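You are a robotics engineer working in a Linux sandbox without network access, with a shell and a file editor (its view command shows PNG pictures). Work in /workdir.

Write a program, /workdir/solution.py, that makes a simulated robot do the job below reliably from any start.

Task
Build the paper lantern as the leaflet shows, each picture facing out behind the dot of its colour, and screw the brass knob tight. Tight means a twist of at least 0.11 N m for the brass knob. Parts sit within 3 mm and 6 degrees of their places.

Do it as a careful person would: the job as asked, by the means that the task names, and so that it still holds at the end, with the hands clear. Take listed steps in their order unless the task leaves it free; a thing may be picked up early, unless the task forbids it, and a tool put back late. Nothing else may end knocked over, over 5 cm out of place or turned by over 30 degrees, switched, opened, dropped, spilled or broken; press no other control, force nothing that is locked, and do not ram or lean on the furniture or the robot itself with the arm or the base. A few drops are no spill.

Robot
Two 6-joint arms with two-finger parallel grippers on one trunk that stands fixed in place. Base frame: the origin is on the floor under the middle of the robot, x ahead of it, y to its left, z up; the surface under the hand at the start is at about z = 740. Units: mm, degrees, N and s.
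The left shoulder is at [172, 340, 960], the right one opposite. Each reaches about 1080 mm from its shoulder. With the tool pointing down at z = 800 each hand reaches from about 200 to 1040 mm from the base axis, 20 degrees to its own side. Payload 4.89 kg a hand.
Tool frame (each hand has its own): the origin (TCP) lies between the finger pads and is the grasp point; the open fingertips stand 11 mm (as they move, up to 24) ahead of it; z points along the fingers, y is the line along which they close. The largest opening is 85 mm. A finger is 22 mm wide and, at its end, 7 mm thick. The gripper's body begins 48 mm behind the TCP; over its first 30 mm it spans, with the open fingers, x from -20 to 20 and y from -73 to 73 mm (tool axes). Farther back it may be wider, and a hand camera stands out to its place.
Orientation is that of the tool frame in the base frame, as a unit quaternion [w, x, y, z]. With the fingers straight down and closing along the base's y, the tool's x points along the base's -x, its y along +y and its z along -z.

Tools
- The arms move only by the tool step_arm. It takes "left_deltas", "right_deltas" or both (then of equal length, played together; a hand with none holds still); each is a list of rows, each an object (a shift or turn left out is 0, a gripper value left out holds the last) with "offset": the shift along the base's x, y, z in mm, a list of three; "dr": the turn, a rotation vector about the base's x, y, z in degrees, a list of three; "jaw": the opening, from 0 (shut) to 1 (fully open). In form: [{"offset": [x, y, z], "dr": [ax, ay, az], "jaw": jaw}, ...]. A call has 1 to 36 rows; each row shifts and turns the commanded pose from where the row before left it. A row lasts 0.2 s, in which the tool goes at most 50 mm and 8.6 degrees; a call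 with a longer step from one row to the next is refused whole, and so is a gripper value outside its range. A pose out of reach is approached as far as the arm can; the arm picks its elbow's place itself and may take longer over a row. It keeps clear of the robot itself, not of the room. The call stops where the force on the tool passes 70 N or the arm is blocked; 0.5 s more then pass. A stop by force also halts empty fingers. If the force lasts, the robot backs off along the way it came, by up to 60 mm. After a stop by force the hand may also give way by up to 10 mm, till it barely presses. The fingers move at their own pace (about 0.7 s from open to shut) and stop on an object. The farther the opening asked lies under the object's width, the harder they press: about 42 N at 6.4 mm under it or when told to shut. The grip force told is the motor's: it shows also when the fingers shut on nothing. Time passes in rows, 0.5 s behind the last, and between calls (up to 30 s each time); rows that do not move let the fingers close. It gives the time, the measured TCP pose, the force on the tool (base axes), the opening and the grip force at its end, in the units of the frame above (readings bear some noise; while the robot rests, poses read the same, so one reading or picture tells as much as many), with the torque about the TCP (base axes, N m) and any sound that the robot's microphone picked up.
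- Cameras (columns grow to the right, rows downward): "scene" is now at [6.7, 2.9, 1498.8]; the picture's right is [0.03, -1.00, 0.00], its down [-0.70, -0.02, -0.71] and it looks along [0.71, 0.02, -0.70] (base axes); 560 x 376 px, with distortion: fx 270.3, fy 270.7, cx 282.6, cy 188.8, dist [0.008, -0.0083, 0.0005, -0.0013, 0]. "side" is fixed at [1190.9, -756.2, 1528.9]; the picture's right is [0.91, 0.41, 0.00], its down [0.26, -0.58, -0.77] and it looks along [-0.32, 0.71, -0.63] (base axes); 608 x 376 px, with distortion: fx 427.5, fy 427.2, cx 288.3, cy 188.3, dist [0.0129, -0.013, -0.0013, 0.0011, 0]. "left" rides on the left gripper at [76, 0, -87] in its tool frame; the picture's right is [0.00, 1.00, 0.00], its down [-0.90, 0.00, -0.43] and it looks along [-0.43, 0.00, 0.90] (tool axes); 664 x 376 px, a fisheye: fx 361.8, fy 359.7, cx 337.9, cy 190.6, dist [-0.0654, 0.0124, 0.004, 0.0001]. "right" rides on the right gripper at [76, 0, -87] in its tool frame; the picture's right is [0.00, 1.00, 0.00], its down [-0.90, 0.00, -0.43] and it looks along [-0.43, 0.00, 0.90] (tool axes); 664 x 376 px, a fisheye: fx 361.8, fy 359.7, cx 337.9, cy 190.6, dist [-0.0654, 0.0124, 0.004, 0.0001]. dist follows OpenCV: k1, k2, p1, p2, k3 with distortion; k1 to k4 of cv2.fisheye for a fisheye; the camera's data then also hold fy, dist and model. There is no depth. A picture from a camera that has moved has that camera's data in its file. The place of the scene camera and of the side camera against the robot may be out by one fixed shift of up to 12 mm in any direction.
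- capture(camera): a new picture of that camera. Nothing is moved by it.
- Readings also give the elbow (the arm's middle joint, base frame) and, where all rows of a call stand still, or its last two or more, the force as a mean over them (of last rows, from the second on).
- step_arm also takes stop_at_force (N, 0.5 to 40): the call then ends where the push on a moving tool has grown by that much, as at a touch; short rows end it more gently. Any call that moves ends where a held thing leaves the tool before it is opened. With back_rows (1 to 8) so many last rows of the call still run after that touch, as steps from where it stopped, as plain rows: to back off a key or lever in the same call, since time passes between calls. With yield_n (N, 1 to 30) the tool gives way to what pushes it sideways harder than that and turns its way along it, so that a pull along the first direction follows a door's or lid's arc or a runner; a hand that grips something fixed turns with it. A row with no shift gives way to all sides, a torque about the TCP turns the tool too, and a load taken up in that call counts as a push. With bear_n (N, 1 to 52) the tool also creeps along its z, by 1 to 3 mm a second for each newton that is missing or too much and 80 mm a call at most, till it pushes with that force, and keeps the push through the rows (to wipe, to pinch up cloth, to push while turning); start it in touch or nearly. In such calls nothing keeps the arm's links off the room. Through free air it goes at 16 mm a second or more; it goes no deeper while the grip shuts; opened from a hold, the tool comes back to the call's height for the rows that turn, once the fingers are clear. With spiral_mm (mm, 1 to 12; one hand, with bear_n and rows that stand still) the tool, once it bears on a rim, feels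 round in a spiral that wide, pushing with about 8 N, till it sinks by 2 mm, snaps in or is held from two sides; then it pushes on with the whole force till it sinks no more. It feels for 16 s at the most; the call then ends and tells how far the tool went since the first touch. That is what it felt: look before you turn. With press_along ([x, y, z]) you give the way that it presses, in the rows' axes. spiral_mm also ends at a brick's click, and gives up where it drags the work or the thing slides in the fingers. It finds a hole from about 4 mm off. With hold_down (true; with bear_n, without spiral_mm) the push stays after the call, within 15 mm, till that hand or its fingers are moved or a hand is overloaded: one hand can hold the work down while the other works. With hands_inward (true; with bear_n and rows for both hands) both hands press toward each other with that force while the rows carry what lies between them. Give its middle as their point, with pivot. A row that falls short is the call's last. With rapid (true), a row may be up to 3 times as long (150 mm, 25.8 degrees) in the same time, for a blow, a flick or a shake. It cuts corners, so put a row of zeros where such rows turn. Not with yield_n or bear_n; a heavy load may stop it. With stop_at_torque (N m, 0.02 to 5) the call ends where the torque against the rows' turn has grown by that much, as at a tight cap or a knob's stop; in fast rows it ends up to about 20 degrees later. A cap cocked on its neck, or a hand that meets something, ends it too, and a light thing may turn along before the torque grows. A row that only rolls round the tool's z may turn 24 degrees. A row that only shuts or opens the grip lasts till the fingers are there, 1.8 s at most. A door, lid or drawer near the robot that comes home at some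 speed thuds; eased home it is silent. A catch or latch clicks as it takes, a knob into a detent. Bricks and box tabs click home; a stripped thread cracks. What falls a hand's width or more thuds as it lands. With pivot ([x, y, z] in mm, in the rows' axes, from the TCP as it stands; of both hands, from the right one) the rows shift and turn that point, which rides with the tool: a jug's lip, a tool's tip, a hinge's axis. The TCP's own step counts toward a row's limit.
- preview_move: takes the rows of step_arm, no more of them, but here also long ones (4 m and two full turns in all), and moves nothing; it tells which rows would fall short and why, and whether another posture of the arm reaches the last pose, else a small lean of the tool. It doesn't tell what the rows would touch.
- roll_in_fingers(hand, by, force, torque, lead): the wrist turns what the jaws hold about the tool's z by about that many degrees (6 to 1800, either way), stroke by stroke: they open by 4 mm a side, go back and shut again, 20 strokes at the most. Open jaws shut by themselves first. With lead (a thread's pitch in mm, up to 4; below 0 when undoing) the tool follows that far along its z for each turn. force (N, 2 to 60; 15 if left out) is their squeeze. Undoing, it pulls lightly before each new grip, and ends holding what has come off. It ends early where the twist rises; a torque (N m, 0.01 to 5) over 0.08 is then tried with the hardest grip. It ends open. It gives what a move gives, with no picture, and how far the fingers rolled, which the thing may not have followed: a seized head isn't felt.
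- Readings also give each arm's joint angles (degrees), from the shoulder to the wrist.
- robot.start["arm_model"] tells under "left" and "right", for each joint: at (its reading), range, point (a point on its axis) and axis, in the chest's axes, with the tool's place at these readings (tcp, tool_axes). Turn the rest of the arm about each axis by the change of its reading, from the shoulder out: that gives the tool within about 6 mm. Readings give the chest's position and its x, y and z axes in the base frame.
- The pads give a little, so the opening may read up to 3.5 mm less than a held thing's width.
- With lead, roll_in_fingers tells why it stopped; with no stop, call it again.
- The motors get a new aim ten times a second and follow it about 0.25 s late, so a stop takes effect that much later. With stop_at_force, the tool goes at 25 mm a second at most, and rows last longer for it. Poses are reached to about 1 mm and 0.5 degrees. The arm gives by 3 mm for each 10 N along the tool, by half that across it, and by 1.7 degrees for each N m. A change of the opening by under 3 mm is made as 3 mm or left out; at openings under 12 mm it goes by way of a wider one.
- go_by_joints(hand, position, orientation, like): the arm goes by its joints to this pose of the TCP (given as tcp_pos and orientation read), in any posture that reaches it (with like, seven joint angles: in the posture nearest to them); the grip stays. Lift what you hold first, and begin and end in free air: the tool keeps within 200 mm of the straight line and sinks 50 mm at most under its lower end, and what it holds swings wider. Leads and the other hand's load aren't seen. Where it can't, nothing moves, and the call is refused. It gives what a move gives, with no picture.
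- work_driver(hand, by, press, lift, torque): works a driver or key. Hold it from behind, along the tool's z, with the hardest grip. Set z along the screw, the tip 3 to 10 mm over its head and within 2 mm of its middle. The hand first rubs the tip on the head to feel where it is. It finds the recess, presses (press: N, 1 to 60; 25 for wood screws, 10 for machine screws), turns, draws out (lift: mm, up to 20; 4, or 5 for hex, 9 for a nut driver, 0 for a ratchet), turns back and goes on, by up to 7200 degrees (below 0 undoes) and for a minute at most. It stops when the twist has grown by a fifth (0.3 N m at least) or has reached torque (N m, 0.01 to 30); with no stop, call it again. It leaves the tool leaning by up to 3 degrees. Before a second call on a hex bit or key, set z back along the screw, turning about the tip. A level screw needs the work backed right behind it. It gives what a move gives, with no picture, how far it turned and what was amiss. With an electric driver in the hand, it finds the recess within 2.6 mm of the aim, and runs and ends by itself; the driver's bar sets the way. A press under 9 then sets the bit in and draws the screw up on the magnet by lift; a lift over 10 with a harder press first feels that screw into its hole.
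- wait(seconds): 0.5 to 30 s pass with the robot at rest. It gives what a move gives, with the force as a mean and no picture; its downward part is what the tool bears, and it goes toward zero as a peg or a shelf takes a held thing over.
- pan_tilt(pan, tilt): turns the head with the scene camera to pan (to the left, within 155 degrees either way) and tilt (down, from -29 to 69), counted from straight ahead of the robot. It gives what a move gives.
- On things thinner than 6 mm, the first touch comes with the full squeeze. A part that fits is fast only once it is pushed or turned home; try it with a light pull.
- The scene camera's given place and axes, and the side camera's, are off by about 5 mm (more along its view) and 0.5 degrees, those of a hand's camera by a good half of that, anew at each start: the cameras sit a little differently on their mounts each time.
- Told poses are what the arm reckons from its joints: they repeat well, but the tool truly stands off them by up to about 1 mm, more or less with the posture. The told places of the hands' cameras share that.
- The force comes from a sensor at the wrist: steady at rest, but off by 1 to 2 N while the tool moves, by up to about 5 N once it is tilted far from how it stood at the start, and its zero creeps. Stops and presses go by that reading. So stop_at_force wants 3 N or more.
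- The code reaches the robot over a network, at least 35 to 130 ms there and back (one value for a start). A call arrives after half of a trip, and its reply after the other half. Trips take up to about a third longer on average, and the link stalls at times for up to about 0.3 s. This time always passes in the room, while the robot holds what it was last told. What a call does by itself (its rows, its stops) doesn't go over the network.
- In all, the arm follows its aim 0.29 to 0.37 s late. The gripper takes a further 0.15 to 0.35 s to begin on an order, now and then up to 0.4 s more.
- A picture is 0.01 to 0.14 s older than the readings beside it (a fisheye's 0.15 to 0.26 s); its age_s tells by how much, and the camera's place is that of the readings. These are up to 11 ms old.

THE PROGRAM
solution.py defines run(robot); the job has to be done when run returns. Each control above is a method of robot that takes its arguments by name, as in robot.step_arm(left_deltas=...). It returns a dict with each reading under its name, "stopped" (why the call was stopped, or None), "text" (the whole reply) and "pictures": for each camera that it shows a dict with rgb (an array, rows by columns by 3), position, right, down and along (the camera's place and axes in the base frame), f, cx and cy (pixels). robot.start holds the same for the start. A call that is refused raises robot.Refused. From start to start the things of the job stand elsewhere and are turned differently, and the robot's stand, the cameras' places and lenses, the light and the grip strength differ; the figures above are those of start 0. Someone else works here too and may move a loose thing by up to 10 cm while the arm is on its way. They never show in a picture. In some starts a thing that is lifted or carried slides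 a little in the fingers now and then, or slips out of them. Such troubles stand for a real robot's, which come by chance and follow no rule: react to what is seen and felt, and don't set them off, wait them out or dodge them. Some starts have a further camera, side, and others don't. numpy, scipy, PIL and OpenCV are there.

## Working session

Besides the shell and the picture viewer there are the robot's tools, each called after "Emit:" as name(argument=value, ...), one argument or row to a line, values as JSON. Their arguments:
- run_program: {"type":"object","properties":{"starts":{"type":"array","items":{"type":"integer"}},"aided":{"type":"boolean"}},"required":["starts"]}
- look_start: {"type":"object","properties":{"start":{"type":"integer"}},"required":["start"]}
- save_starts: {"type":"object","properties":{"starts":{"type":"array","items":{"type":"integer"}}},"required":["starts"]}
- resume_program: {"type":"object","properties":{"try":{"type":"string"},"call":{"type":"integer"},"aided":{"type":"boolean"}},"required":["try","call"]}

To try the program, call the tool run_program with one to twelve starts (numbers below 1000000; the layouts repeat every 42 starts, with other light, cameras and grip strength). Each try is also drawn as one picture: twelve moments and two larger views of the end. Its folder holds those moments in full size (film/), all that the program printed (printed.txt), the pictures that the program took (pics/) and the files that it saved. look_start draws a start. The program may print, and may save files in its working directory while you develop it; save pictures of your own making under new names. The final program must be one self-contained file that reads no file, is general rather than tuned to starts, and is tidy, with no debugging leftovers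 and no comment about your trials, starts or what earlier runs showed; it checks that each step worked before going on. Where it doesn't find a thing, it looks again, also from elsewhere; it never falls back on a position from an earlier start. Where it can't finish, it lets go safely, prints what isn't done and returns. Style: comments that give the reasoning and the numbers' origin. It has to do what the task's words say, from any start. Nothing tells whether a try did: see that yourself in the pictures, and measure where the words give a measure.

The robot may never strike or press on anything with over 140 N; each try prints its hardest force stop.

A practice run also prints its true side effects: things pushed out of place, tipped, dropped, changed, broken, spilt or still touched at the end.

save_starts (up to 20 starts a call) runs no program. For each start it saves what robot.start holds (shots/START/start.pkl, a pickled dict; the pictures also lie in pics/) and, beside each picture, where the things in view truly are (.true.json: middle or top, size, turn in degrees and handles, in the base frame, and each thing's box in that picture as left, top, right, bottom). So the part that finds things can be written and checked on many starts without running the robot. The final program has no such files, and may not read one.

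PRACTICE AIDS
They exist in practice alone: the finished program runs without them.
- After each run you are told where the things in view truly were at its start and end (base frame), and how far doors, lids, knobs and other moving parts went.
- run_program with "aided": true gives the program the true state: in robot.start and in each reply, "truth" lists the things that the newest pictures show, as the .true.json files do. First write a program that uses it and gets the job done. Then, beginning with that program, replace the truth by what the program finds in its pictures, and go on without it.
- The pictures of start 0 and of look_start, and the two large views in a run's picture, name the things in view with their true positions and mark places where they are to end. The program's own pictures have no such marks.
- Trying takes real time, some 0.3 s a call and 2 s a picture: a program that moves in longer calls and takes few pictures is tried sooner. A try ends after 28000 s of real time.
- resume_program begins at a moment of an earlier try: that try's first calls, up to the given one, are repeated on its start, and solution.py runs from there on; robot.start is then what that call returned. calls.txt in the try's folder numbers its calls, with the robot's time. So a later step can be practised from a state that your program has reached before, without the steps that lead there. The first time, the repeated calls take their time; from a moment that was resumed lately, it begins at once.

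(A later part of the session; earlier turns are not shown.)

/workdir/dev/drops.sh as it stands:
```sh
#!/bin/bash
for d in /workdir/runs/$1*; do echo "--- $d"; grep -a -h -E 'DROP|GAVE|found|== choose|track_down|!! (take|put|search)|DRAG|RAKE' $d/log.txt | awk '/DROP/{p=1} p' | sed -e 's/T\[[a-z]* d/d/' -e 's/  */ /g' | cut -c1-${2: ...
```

Emit:
run_program(
  starts=[1184,1186,1188,1189,1190,1191],
  aided=true,
)

```text
start 1184: the program ran to its end; ended at 881 s after 382 calls; force stops 0; side effects: none; picture: runs/038_start1184/film.png
truly, at the start (base frame, mm): battery candle middle [985.0, 260.0, 765.0], turned -165.0 degrees; frosted glass chimney middle [501.0, 265.0, 773.0], turned 68.0 degrees; grooved post middle [812.0, 339.0, 812.0], turned 71.0 degrees; grooved post middle [765.0, 355.0, 812.0], turned -19.0 degrees; grooved post middle [718.0, 372.0, 812.0], turned -109.0 degrees; grooved post middle [671.0, 388.0, 812.0], turned -19.0 degrees; yellow ginkgo panel middle [745.0, -416.0, 800.0], turned 90.0 degrees; red maple panel middle [657.0, -450.0, 800.0], turned 81.0 degrees; green bamboo panel middle [745.0, -524.0, 800.0], turned 90.0 degrees; purple violet panel middle [673.0, -343.0, 800.0], turned 81.0 degrees; top frame middle [938.0, -364.0, 745.0], turned -172.0 degrees; lantern lid middle [786.0, 200.0, 757.0], turned 26.0 degrees; brass knob middle [774.0, 104.0, 751.0], turned -175.0 degrees; panel holder middle [665.0, -396.0, 754.0], turned 81.0 degrees; leaflet middle [496.0, -42.0, 873.0], turned 103.0 degrees; panel holder middle [745.0, -470.0, 754.0], turned 90.0 degrees
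truly, at the end (base frame, mm): battery candle middle [799.0, -100.0, 783.0], turned 175.0 degrees; frosted glass chimney middle [801.0, -100.0, 791.0], turned 85.0 degrees; grooved post middle [848.0, -148.0, 812.0], turned 90.0 degrees; grooved post middle [752.0, -148.0, 812.0], turned 0.0 degrees; grooved post middle [752.0, -52.0, 812.0], turned -90.0 degrees; grooved post middle [848.0, -52.0, 812.0], turned 180.0 degrees; yellow ginkgo panel middle [745.0, -416.0, 800.0], turned 90.0 degrees; red maple panel middle [657.0, -450.0, 800.0], turned 81.0 degrees; green bamboo panel middle [746.0, -524.0, 800.0], turned -90.0 degrees; purple violet panel middle [673.0, -343.0, 800.0], turned 81.0 degrees; top frame middle [938.0, -364.0, 745.0], turned -172.0 degrees; lantern lid middle [786.0, 200.0, 757.0], turned 26.0 degrees; brass knob middle [774.0, 104.0, 751.0], turned -175.0 degrees
Trying again: the green panel has left the fingers.
Trying again: the green panel has left the fingers.
Trying again: the green panel has left the fingers.
GAVE UP green panel the green panel could not be put in
Stopped: the green panel could not be put in. Not done: green panel, purple panel, red panel, yellow panel, frame, lid, knob, tightening the knob, the last check.
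calls 382 clock 881 real 826 cpu 136

start 1186: the program ran to its end; ended at 883 s after 383 calls; force stops 0; side effects: none; picture: runs/038_start1186/film.png
truly, at the start (base frame, mm): battery candle middle [746.0, -130.0, 765.0], turned -69.0 degrees; frosted glass chimney middle [626.0, -234.0, 773.0], turned 86.0 degrees; grooved post middle [669.0, -475.0, 812.0], turned -70.0 degrees; grooved post middle [716.0, -458.0, 812.0], turned -160.0 degrees; grooved post middle [763.0, -442.0, 812.0], turned 110.0 degrees; grooved post middle [810.0, -425.0, 812.0], turned -160.0 degrees; yellow ginkgo panel middle [627.0, 370.0, 800.0], turned -69.0 degrees; red maple panel middle [806.0, 370.0, 800.0], turned -92.0 degrees; green bamboo panel middle [589.0, 471.0, 800.0], turned -69.0 degrees; purple violet panel middle [802.0, 262.0, 800.0], turned -92.0 degrees; top frame middle [496.0, 177.0, 745.0], turned -117.0 degrees; lantern lid middle [454.0, 11.0, 757.0], turned -23.0 degrees; brass knob middle [756.0, 38.0, 751.0], turned 112.0 degrees; panel holder middle [804.0, 316.0, 754.0], turned -92.0 degrees; panel holder middle [608.0, 420.0, 754.0], turned -69.0 degrees; post holder middle [739.0, -450.0, 749.0], turned -70.0 degrees
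truly, at the end (base frame, mm): battery candle middle [650.0, 0.0, 783.0], turned -69.0 degrees; frosted glass chimney middle [651.0, 0.0, 791.0], turned 106.0 degrees; grooved post middle [602.0, 48.0, 812.0], turned -90.0 degrees; grooved post middle [602.0, -48.0, 812.0], turned 0.0 degrees; grooved post middle [698.0, -48.0, 812.0], turned 90.0 degrees; grooved post middle [698.0, 48.0, 812.0], turned 180.0 degrees; yellow ginkgo panel middle [627.0, 370.0, 800.0], turned -69.0 degrees; red maple panel middle [806.0, 370.0, 800.0], turned -92.0 degrees; green bamboo panel middle [565.0, 264.0, 748.0], turned 2.0 degrees; purple violet panel middle [802.0, 262.0, 800.0], turned -92.0 degrees; top frame middle [496.0, 177.0, 745.0], turned -117.0 degrees; lantern lid middle [454.0, 11.0, 757.0], turned -23.0 degrees; brass knob middle [756.0, 38.0, 751.0], turned 112.0 degrees
Trying again: the candle is not where it was.
Trying again: the green panel has left the fingers.
GAVE UP green panel the green panel could not be put in
Stopped: the green panel could not be put in. Not done: green panel, purple panel, red panel, yellow panel, frame, lid, knob, tightening the knob, the last check.
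calls 383 clock 883 real 857 cpu 176

start 1188: the program ran to its end; ended at 835 s after 364 calls; force stops 0; side effects: none; picture: runs/038_start1188/film.png
truly, at the start (base frame, mm): battery candle middle [669.0, 198.0, 765.0], turned 26.0 degrees; frosted glass chimney middle [1014.0, 144.0, 773.0], turned -89.0 degrees; grooved post middle [928.0, 393.0, 812.0], turned 115.0 degrees; grooved post middle [883.0, 371.0, 812.0], turned 25.0 degrees; grooved post middle [838.0, 350.0, 812.0], turned -65.0 degrees; grooved post middle [793.0, 328.0, 812.0], turned 25.0 degrees; yellow ginkgo panel middle [955.0, -391.0, 800.0], turned 66.0 degrees; red maple panel middle [674.0, -420.0, 800.0], turned 83.0 degrees; green bamboo panel middle [912.0, -490.0, 800.0], turned 66.0 degrees; purple violet panel middle [688.0, -313.0, 800.0], turned 83.0 degrees; top frame middle [1052.0, -129.0, 745.0], turned 165.0 degrees; lantern lid middle [539.0, 273.0, 757.0], turned 19.0 degrees; brass knob middle [653.0, -43.0, 751.0], turned -90.0 degrees; panel holder middle [681.0, -367.0, 754.0], turned 83.0 degrees; leaflet middle [510.0, -121.0, 873.0], turned 87.0 degrees; post holder middle [861.0, 360.0, 749.0], turned 115.0 degrees
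truly, at the end (base frame, mm): battery candle middle [849.0, -51.0, 785.0], turned 7.0 degrees; frosted glass chimney middle [851.0, -50.0, 791.0], turned -90.0 degrees; grooved post middle [898.0, -98.0, 812.0], turned 90.0 degrees; grooved post middle [802.0, -98.0, 812.0], turned 0.0 degrees; grooved post middle [802.0, -2.0, 812.0], turned -90.0 degrees; grooved post middle [898.0, -2.0, 812.0], turned 180.0 degrees; yellow ginkgo panel middle [956.0, -391.0, 800.0], turned 67.0 degrees; red maple panel middle [674.0, -420.0, 800.0], turned 83.0 degrees; green bamboo panel middle [837.0, -178.0, 751.0], turned -159.0 degrees; purple violet panel middle [688.0, -313.0, 800.0], turned 83.0 degrees; top frame middle [1052.0, -129.0, 745.0], turned 165.0 degrees; lantern lid middle [539.0, 273.0, 757.0], turned 19.0 degrees; brass knob middle [653.0, -43.0, 751.0], turned -90.0 degrees
Trying again: the green panel has left the fingers.
GAVE UP green panel the green panel could not be put in
Stopped: the green panel could not be put in. Not done: green panel, purple panel, red panel, yellow panel, frame, lid, knob, tightening the knob, the last check.
calls 364 clock 835 real 876 cpu 172

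start 1189: the program ran to its end; ended at 807 s after 327 calls; force stops 0; side effects: none; picture: runs/038_start1189/film.png
truly, at the start (base frame, mm): battery candle middle [670.0, 164.0, 765.0], turned -68.0 degrees; frosted glass chimney middle [926.0, 440.0, 773.0], turned 92.0 degrees; grooved post middle [795.0, 419.0, 812.0], turned 92.0 degrees; grooved post middle [745.0, 416.0, 812.0], turned 2.0 degrees; grooved post middle [695.0, 414.0, 812.0], turned -88.0 degrees; grooved post middle [645.0, 412.0, 812.0], turned 2.0 degrees; yellow ginkgo panel middle [815.0, -370.0, 800.0], turned 124.0 degrees; red maple panel middle [602.0, -350.0, 800.0], turned 95.0 degrees; green bamboo panel middle [876.0, -459.0, 800.0], turned 124.0 degrees; purple violet panel middle [593.0, -243.0, 800.0], turned 95.0 degrees; top frame middle [952.0, -196.0, 745.0], turned -63.0 degrees; lantern lid middle [832.0, 242.0, 757.0], turned 60.0 degrees; brass knob middle [967.0, 180.0, 751.0], turned -11.0 degrees; panel holder middle [597.0, -297.0, 754.0], turned 95.0 degrees; panel holder middle [846.0, -415.0, 754.0], turned 124.0 degrees; post holder middle [720.0, 415.0, 749.0], turned 92.0 degrees
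truly, at the end (base frame, mm): battery candle middle [849.0, 0.0, 784.0], turned -88.0 degrees; frosted glass chimney middle [851.0, -1.0, 791.0], turned 31.0 degrees; grooved post middle [898.0, -48.0, 812.0], turned 90.0 degrees; grooved post middle [802.0, 48.0, 812.0], turned -90.0 degrees; grooved post middle [898.0, 48.0, 812.0], turned 180.0 degrees; grooved post middle [802.0, -48.0, 812.0], turned 0.0 degrees; yellow ginkgo panel middle [815.0, -370.0, 800.0], turned 124.0 degrees; red maple panel middle [602.0, -350.0, 800.0], turned 95.0 degrees; green bamboo panel middle [796.0, 332.0, 757.0], turned 155.0 degrees; purple violet panel middle [593.0, -243.0, 800.0], turned 95.0 degrees; top frame middle [952.0, -196.0, 745.0], turned -63.0 degrees; lantern lid middle [832.0, 242.0, 758.0], turned 60.0 degrees; brass knob middle [967.0, 180.0, 751.0], turned -11.0 degrees
Trying again: the green panel has left the fingers.
Trying again: the green panel is not where it was.
GAVE UP green panel the green panel is nowhere to be seen
Stopped: the green panel is nowhere to be seen. Not done: green panel, purple panel, red panel, yellow panel, frame, lid, knob, tightening the knob, the last check.
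calls 327 clock 807 real 806 cpu 192

start 1190: the program ran to its end; ended at 1260 s after 566 calls; force stops 0; side effects: none; picture: runs/038_start1190/film.png
truly, at the start (base frame, mm): battery candle middle [846.0, 47.0, 765.0], turned -66.0 degrees; frosted glass chimney middle [568.0, -54.0, 773.0], turned 43.0 degrees; grooved post middle [753.0, 314.0, 812.0], turned 82.0 degrees; grooved post middle [704.0, 320.0, 812.0], turned -8.0 degrees; grooved post middle [654.0, 327.0, 812.0], turned -98.0 degrees; grooved post middle [605.0, 334.0, 812.0], turned -8.0 degrees; yellow ginkgo panel middle [768.0, -383.0, 800.0], turned 53.0 degrees; red maple panel middle [480.0, -427.0, 800.0], turned 65.0 degrees; green bamboo panel middle [704.0, -470.0, 800.0], turned 53.0 degrees; purple violet panel middle [526.0, -329.0, 800.0], turned 65.0 degrees; top frame middle [771.0, -215.0, 745.0], turned 116.0 degrees; lantern lid middle [626.0, 100.0, 757.0], turned 64.0 degrees; brass knob middle [582.0, 220.0, 751.0], turned 135.0 degrees; post holder middle [679.0, 324.0, 749.0], turned 82.0 degrees; panel holder middle [503.0, -378.0, 754.0], turned 65.0 degrees; iron lantern base middle [700.0, -50.0, 753.0], turned 90.0 degrees
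truly, at the end (base frame, mm): battery candle middle [700.0, -50.0, 783.0], turned -66.0 degrees; frosted glass chimney middle [700.0, -50.0, 791.0], turned 42.0 degrees; grooved post middle [748.0, -98.0, 812.0], turned 90.0 degrees; grooved post middle [652.0, -2.0, 812.0], turned -90.0 degrees; grooved post middle [748.0, -2.0, 812.0], turned 179.0 degrees; grooved post middle [652.0, -98.0, 812.0], turned 0.0 degrees; yellow ginkgo panel middle [697.0, -359.0, 757.0], turned 63.0 degrees; red maple panel middle [699.0, -1.0, 812.0], turned 180.0 degrees; green bamboo panel middle [652.0, -50.0, 812.0], turned -90.0 degrees; purple violet panel middle [699.0, -98.0, 812.0], turned 0.0 degrees; top frame middle [771.0, -215.0, 745.0], turned 116.0 degrees; lantern lid middle [626.0, 100.0, 757.0], turned 64.0 degrees; brass knob middle [582.0, 220.0, 751.0], turned 135.0 degrees; panel holder middle [504.0, -379.0, 754.0], turned 65.0 degrees
Trying again: the green panel has left the fingers.
Trying again: the purple panel has left the fingers.
Trying again: the red panel has left the fingers.
Trying again: the yellow panel has left the fingers.
GAVE UP yellow panel the yellow panel could not be put in
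Stopped: the yellow panel could not be put in. Not done: yellow panel, frame, lid, knob, tightening the knob, the last check.
calls 566 clock 1260 real 1143 cpu 183

start 1191: the program ran to its end; ended at 1008 s after 413 calls; force stops 0; side effects: none; picture: runs/038_start1191/film.png
truly, at the start (base frame, mm): battery candle middle [861.0, 205.0, 765.0], turned 100.0 degrees; frosted glass chimney middle [776.0, 178.0, 773.0], turned 173.0 degrees; grooved post middle [787.0, 411.0, 812.0], turned 95.0 degrees; grooved post middle [737.0, 407.0, 812.0], turned 5.0 degrees; grooved post middle [687.0, 403.0, 812.0], turned -85.0 degrees; grooved post middle [637.0, 399.0, 812.0], turned 5.0 degrees; yellow ginkgo panel middle [739.0, -344.0, 800.0], turned 90.0 degrees; red maple panel middle [646.0, -464.0, 800.0], turned 88.0 degrees; green bamboo panel middle [739.0, -452.0, 800.0], turned 90.0 degrees; purple violet panel middle [648.0, -356.0, 800.0], turned 88.0 degrees; top frame middle [916.0, -228.0, 745.0], turned -45.0 degrees; lantern lid middle [653.0, 142.0, 757.0], turned -163.0 degrees; brass knob middle [747.0, 108.0, 751.0], turned -146.0 degrees; leaflet middle [475.0, -172.0, 873.0], turned 96.0 degrees; panel holder middle [647.0, -410.0, 754.0], turned 88.0 degrees; panel holder middle [739.0, -398.0, 754.0], turned 90.0 degrees
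truly, at the end (base frame, mm): battery candle middle [799.0, -49.0, 785.0], turned 79.0 degrees; frosted glass chimney middle [800.0, -51.0, 791.0], turned 152.0 degrees; grooved post middle [848.0, -98.0, 812.0], turned 90.0 degrees; grooved post middle [752.0, -2.0, 812.0], turned -90.0 degrees; grooved post middle [848.0, -2.0, 812.0], turned 180.0 degrees; grooved post middle [752.0, -98.0, 812.0], turned 0.0 degrees; yellow ginkgo panel middle [739.0, -345.0, 800.0], turned 90.0 degrees; red maple panel middle [646.0, -464.0, 800.0], turned 88.0 degrees; green bamboo panel middle [766.0, 361.0, 754.0], turned -104.0 degrees; purple violet panel middle [648.0, -356.0, 800.0], turned 88.0 degrees; top frame middle [916.0, -228.0, 745.0], turned -45.0 degrees; lantern lid middle [653.0, 142.0, 758.0], turned -163.0 degrees; brass knob middle [747.0, 108.0, 751.0], turned -146.0 degrees; leaflet middle [475.0, -172.0, 873.0], turned 96.0 degrees
Trying again: the green panel has left the fingers.
GAVE UP green panel the green panel could not be put in
Stopped: the green panel could not be put in. Not done: green panel, purple panel, red panel, yellow panel, frame, lid, knob, tightening the knob, the last check.
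calls 413 clock 1008 real 952 cpu 211
```

```bash
cd /workdir/dev; ./drops.sh 038 140 | grep -v 'track_down\|None [0-9.]*s' | awk '{ if ($1=="found") {f=$0} else { if (f!="" && $2!="DRAGGED") print f; f=""; print } }' | sed 's/ panel//; s/== //' | cut -c1-105
```

```text
--- /workdir/runs/038_start1184
DROP green row 12
DRAGGED green [ 661.3 -568.2 756.4] d[-0.3 -0.7 0.2] yaw -122.0/58 tilt 90/90.3]
DRAGGED green [ 661.2 -568.2 756.2] d[-0.5 0.2 -0. ] yaw -122.0/58 tilt 90/90.2]
DRAGGED green [ 661.1 -568.4 756.2] d[-0.6 -0. 0. ] yaw -122.0/58 tilt 90/90.2]
DRAGGED green [ 661.4 -568.4 756.3] d[-0.4 -0.1 0.4] yaw -122.0/58 tilt 90/89.9]
DRAGGED green [ 661.2 -568.7 756. ] d[-0.6 -0.5 0.1] yaw -122.0/58 tilt 90/89.9]
DRAGGED green [ 661. -569. 755.9] d[-0.9 0. 0. ] yaw -121.0/58 tilt 90/89.9]
DRAGGED green [ 642.4 -600.9 742.1] d[-0.2 0.1 0.1] yaw -120.0/60 tilt 90/90.0]
choose green [ 642.4 -600.9 742.1] right lean -65 cost 4.2 [ 450. -371.2 742.1] 4.4s
choose green [ 450. -371.2 742.1] right lean 45 cost 7.1 [ 745.3 -523.5 746. ] 2.5s
 found FALLEN_PANEL [ 445.4 -378.3 742.1] d[ 0.1 -1. 0.1] yaw -4.0/175 tilt 90/90.0]
choose green [ 445.4 -378.3 742.1] right lean 45 cost 7.1 [ 745.3 -523.5 746. ] 2.1s
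choose green [ 745.9 -524.1 745.9] right lean 15 cost 1.4 SEAT 0.1s
GAVE UP green the green panel could not be put in d[ 1.1 -0.4 -0.4] yaw -90.0/-90 tilt 2/1.1]
--- /workdir/runs/038_start1186
DROP green row 8
DRAGGED green [564.7 318.8 744. ] d[0.9 1.3 0.4] yaw 3.0/-177 tilt 85/85.4]
DRAGGED green [564.5 318.7 744.4] d[0.7 0.2 0.8] yaw 3.0/-177 tilt 85/85.3]
DRAGGED green [564.4 318.6 744.1] d[0.4 1.1 0.6] yaw 3.0/-177 tilt 85/85.3]
DRAGGED green [564.2 318.4 744.3] d[0.2 0.8 0.7] yaw 3.0/-177 tilt 85/85.3]
DRAGGED green [564.1 318.5 744.2] d[0.9 1. 0.6] yaw 3.0/-177 tilt 85/85.3]
DRAGGED green [563.8 318.6 744.1] d[0.6 1. 0.4] yaw 3.0/-177 tilt 85/85.3]
DRAGGED green [563.8 318.4 744. ] d[0.4 0.9 0.4] yaw 3.0/-177 tilt 85/85.3]
DRAGGED green [563.7 318.4 744.3] d[0.1 0.8 0.8] yaw 3.0/-178 tilt 85/85.3]
DRAGGED green [563.5 318. 744.2] d[0. 0.5 0.6] yaw 3.0/-178 tilt 85/85.3]
DRAGGED green [563.4 317.9 744.2] d[0.8 0.3 0.8] yaw 3.0/-178 tilt 85/85.2]
DRAGGED green [563.2 317.8 744.1] d[0.5 0.2 0.6] yaw 2.0/-178 tilt 85/85.2]
GAVE UP green the green panel could not be put in d[0.5 0.2 0.6] yaw 2.0/-178 tilt 85/85.2]
--- /workdir/runs/038_start1188
DROP green row 26
DRAGGED green [ 857.1 -224.6 743.6] d[0.4 0.5 0.1] yaw -158.0/22 tilt 82/82.0]
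DRAGGED green [ 857.1 -224.2 743.6] d[ 0.5 -0.1 0.4] yaw -158.0/22 tilt 82/81.7]
DRAGGED green [ 857.1 -224.1 743.9] d[0.6 0. 0.5] yaw -158.0/22 tilt 82/81.9]
DRAGGED green [ 857. -224.6 743.8] d[0.5 0.6 0.4] yaw -158.0/22 tilt 82/81.9]
DRAGGED green [ 857. -224.8 743.5] d[-0.2 0.5 0.1] yaw -158.0/22 tilt 82/81.9]
DRAGGED green [ 857.1 -225. 743.7] d[-0.1 0.3 0.2] yaw -158.0/22 tilt 82/82.0]
DRAGGED green [ 857.3 -225.4 743.5] d[ 0.2 -0. -0.1] yaw -158.0/22 tilt 82/82.1]
DRAGGED green [ 857. -225.7 743.4] d[0. 0.7 0.1] yaw -158.0/22 tilt 82/81.8]
DRAGGED green [ 857. -225.9 743.6] d[0.1 0.5 0.2] yaw -159.0/21 tilt 82/81.9]
DRAGGED green [ 857.1 -226.4 743.2] d[ 0.4 0.1 -0.4] yaw -159.0/21 tilt 82/82.0]
DRAGGED green [ 856.9 -227.1 743.7] d[0.4 0.5 0.1] yaw -159.0/21 tilt 82/82.1]
GAVE UP green the green panel could not be put in d[0.4 0.5 0.1] yaw -159.0/21 tilt 82/82.1]
--- /workdir/runs/038_start1189
DROP green row 29
 found PANEL [565.5 -26.6 778.1] d[-232.7 -412.3 22.1] yaw 155.0/-4 tilt 90/88.9]
choose green [565.5 -26.6 778.1] right lean -45 cost 35.4 [ 875.5 -459.7 746. ] 1.7s
 !! search Trouble the green is nowhere to be seen
GAVE UP green the green panel is nowhere to be seen d[-230.5 -358.6 36.8] yaw 155.0/0 tilt 90/0.0]
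--- /workdir/runs/038_start1190
DROP green row 9
 found FALLEN_PANEL [ 633.3 -259.8 742.1] d[ 0.7 -0.3 0.1] yaw 17.0/17 tilt 90/90.0]
choose green [ 633.3 -259.8 742.1] right lean 35 cost 6.6 [ 704.4 -469.9 746. ] 1.5s
choose green [ 705.6 -471.2 745.9] right lean 10 cost 1.3 SEAT 0.1s
choose purple [ 526.8 -329.9 746. ] right lean 15 cost 1.0 SEAT 0.2s
DROP purple row 4
 found FALLEN_PANEL [ 630.4 -340.3 742.1] d[ 0.7 -0.2 0.1] yaw 107.0/-73 tilt 90/90.0]
choose purple [ 630.4 -340.3 742.1] right lean 65 cost 4.0 [ 496.2 -175. 742.1] 4.4s
choose purple [ 496.2 -175. 742.1] right lean 35 cost 5.8 [ 704.3 -471. 746. ] 0.3s
choose purple [ 704.7 -471.1 745.8] right lean 10 cost 1.1 SEAT 0.1s
choose red [ 480.8 -428.2 746. ] right lean 15 cost 1.0 SEAT 0.1s
DROP red row 12
 found PANEL [ 618.7 -151. 781.4] d[-0.1 -0.8 -0.6] yaw 43.0/44 tilt 90/90.0]
choose red [ 618.7 -151. 781.4] right lean 60 cost 8.7 [ 480.8 -427.9 746. ] 1.6s
choose red [ 481.5 -425.7 746. ] right lean 15 cost 1.2 SEAT 0.2s
choose yellow [ 768.6 -384.2 746. ] right lean 15 cost 1.2 SEAT 0.2s
DROP yellow row 2
DRAGGED yellow [ 745.2 -382. 770.4] d[ 0. -0.7 -0.9] yaw 64.0/64 tilt 105/104.3]
DRAGGED yellow [ 745.1 -382. 770.5] d[ 0. -0.7 -0.9] yaw 64.0/64 tilt 105/104.4]
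DRAGGED yellow [ 744.8 -382.2 770.3] d[-0.3 -0.8 -1. ] yaw 64.0/64 tilt 105/104.3]
DRAGGED yellow [ 744.6 -382.1 770.4] d[ 0.6 -0.6 -1.1] yaw 64.0/64 tilt 105/104.5]
DRAGGED yellow [ 744.4 -382.4 770.1] d[ 0.5 -0.8 -1.3] yaw 63.0/64 tilt 105/104.4]
DRAGGED yellow [ 744. -382.3 770.2] d[ 0.2 -0.5 -0.1] yaw 63.0/63 tilt 105/104.4]
DRAGGED yellow [ 743.7 -382.6 770.1] d[-0.1 -0.7 -0.3] yaw 63.0/63 tilt 105/104.5]
DRAGGED yellow [ 743.3 -382.7 770.6] d[-0.3 -0.6 0. ] yaw 63.0/63 tilt 105/104.6]
DRAGGED yellow [ 743.2 -382.8 770.4] d[ 0.6 -0.6 -0.1] yaw 63.0/63 tilt 105/104.5]
DRAGGED yellow [ 743.1 -383.1 770.2] d[ 0.5 -0.8 -0.1] yaw 63.0/63 tilt 105/104.3]
DRAGGED yellow [ 743.2 -383.1 770.5] d[-0.3 -0.8 -0. ] yaw 63.0/63 tilt 105/104.5]
GAVE UP yellow the yellow panel could not be put in d[-0.3 -0.8 -0. ] yaw 63.0/63 tilt 105/104.5]
--- /workdir/runs/038_start1191
DROP green row 36
DRAGGED green [817.9 354.1 750.9] d[ 0.8 0.8 -0.4] yaw -105.0/75 tilt 86/86.1]
DRAGGED green [818. 353.2 751. ] d[ 0.8 0.6 -0.4] yaw -104.0/76 tilt 86/86.1]
DRAGGED green [817.8 351.9 751.9] d[0.5 0. 0.4] yaw -104.0/76 tilt 86/86.3]
DRAGGED green [818.4 351.8 750.8] d[ 1. -0.1 -0.7] yaw -104.0/76 tilt 86/86.3]
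DRAGGED green [818.1 351. 751.6] d[ 0.8 -0.1 0. ] yaw -104.0/76 tilt 86/86.3]
DRAGGED green [818.5 350.8 750.6] d[ 0.2 -0.2 -1.1] yaw -104.0/76 tilt 86/86.4]
DRAGGED green [818.4 350.2 750.7] d[0.1 0.3 0.3] yaw -104.0/76 tilt 86/86.1]
DRAGGED green [818.3 349.7 750.5] d[-0. -0.2 -0.2] yaw -104.0/76 tilt 86/86.4]
DRAGGED green [818.4 348.9 751.8] d[ 0.1 -0.1 1.3] yaw -104.0/76 tilt 86/86.3]
DRAGGED green [818.6 348.9 750.4] d[ 0.3 0.1 -0.3] yaw -104.0/76 tilt 86/86.4]
DRAGGED green [818.7 349. 750.2] d[ 0.4 -0. -0.6] yaw -104.0/76 tilt 86/86.6]
GAVE UP green the green panel could not be put in d[ 0.4 -0. -0.6] yaw -104.0/76 tilt 86/86.6]
```

```bash
cd /workdir/runs; for s in 038_start1184 038_start1186 038_start1188 038_start1190 038_start1191 036_start1182 036_start1183; do echo $s; grep -a -B1 -A2 'bear_n.*gap 0' $s/log.txt | grep -v '^--' | awk 'NR%4!=3' | sed 's/right_deltas=//; s/left_deltas=//; s/press_along=.0, 0, -1. //; s/gap.*stopped/stopped/; s/gap.*//' | cut -c1-130 | { if [ $s = 038_start1184 ]; then tail -6; else head -3; fi; }; done
```

```text
038_start1184
#277 t=636  14 rows stop_at_force=3.0 -> [598.1, -568.2, 772.1] F[0.4, 0.3, 1.2] T[-0.03, 0.03, 0.03] stopped in row 9 (right hand
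#278 t=640  14 rows bear_n=4.0 -> [577.6, -602.4, 763.8] F[0.0, 1.5, 5.5] T[-0.07, 0.11, 0.02] 
== SEARCH green panel [ 641.5 -602.7  742.1]
#292 t=674  14 rows stop_at_force=3.0 -> [597.9, -569.0, 771.9] F[-0.1, -0.1, 0.2] T[0.0, -0.01, 0.01] stopped in row 8 (right han
#293 t=677  14 rows bear_n=4.0 -> [578.1, -603.0, 768.2] F[1.5, 1.1, 4.9] T[-0.1, -0.03, 0.02] 
== SEARCH green panel [ 641.4 -603.1  742.1]
038_start1186
#220 t=464  13 rows stop_at_force=3.0 -> [565.2, 310.6, 768.9] F[-0.4, 0.3, 0.2] T[-0.06, 0.0, -0.01] stopped in row 11 (left hand
#221 t=469  21 rows bear_n=4.0 -> [524.6, 379.2, 763.9] F[0.2, -3.0, 5.5] T[-0.06, 0.01, 0.01] 
== SEARCH green panel [524.1 387.9 742.1]
038_start1188
#201 t=435  14 rows stop_at_force=3.0 -> [853.9, -216.7, 770.2] F[-0.1, -0.2, 0.8] T[0.03, -0.03, 0.01] stopped in row 11 (right h
#202 t=439  14 rows bear_n=4.0 -> [854.0, -255.6, 764.3] F[-1.2, 1.5, 5.5] T[0.07, 0.01, -0.01] 
== SEARCH green panel [ 857.2 -264.5  742.1]
038_start1190
#403 t=874  14 rows stop_at_force=3.0 -> [657.0, -340.0, 773.2] F[-0.1, 0.1, -0.1] T[-0.01, 0.0, 0.01] stopped in row 8 (right han
#404 t=878  14 rows bear_n=4.0 -> [623.1, -320.5, 763.8] F[1.0, -0.6, 5.7] T[-0.01, -0.02, 0.0] 
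== SEARCH yellow panel [ 712.8 -362.7  742.1]
038_start1191
#250 t=590  14 rows stop_at_force=3.0 -> [757.2, 337.7, 774.4] F[-0.6, 0.2, 0.5] T[-0.05, -0.11, 0.01] stopped in row 10 (left han
#251 t=595  21 rows bear_n=4.0 -> [757.0, 257.4, 764.6] F[-0.7, 2.1, 2.6] T[0.0, -0.16, 0.02] 
== SEARCH green panel [818.6 277.  742.1]
036_start1182
#196 t=456  13 rows stop_at_force=3.0 -> [880.5, -579.0, 768.2] F[-0.2, 0.1, 0.5] T[-0.03, 0.02, 0.01] stopped in row 9 (right han
#197 t=458  10 rows bear_n=3.0 -> [870.0, -616.5, 768.2] F[0.6, 1.4, 4.5] T[-0.05, -0.04, 0.0] 
== SEARCH green panel [ 842.7 -675.3  742.1]
036_start1183
#198 t=467  13 rows stop_at_force=3.0 -> [647.7, -215.9, 773.8] F[0.3, 0.4, 0.8] T[-0.03, 0.03, 0.0] stopped in row 5 (right hand)
#199 t=474  32 rows bear_n=3.0 -> [731.5, -363.8, 764.4] F[-1.8, 2.5, 3.7] T[-0.09, 0.0, 0.0] 
== SEARCH green panel [ 737.  -355.2  742.1]
```

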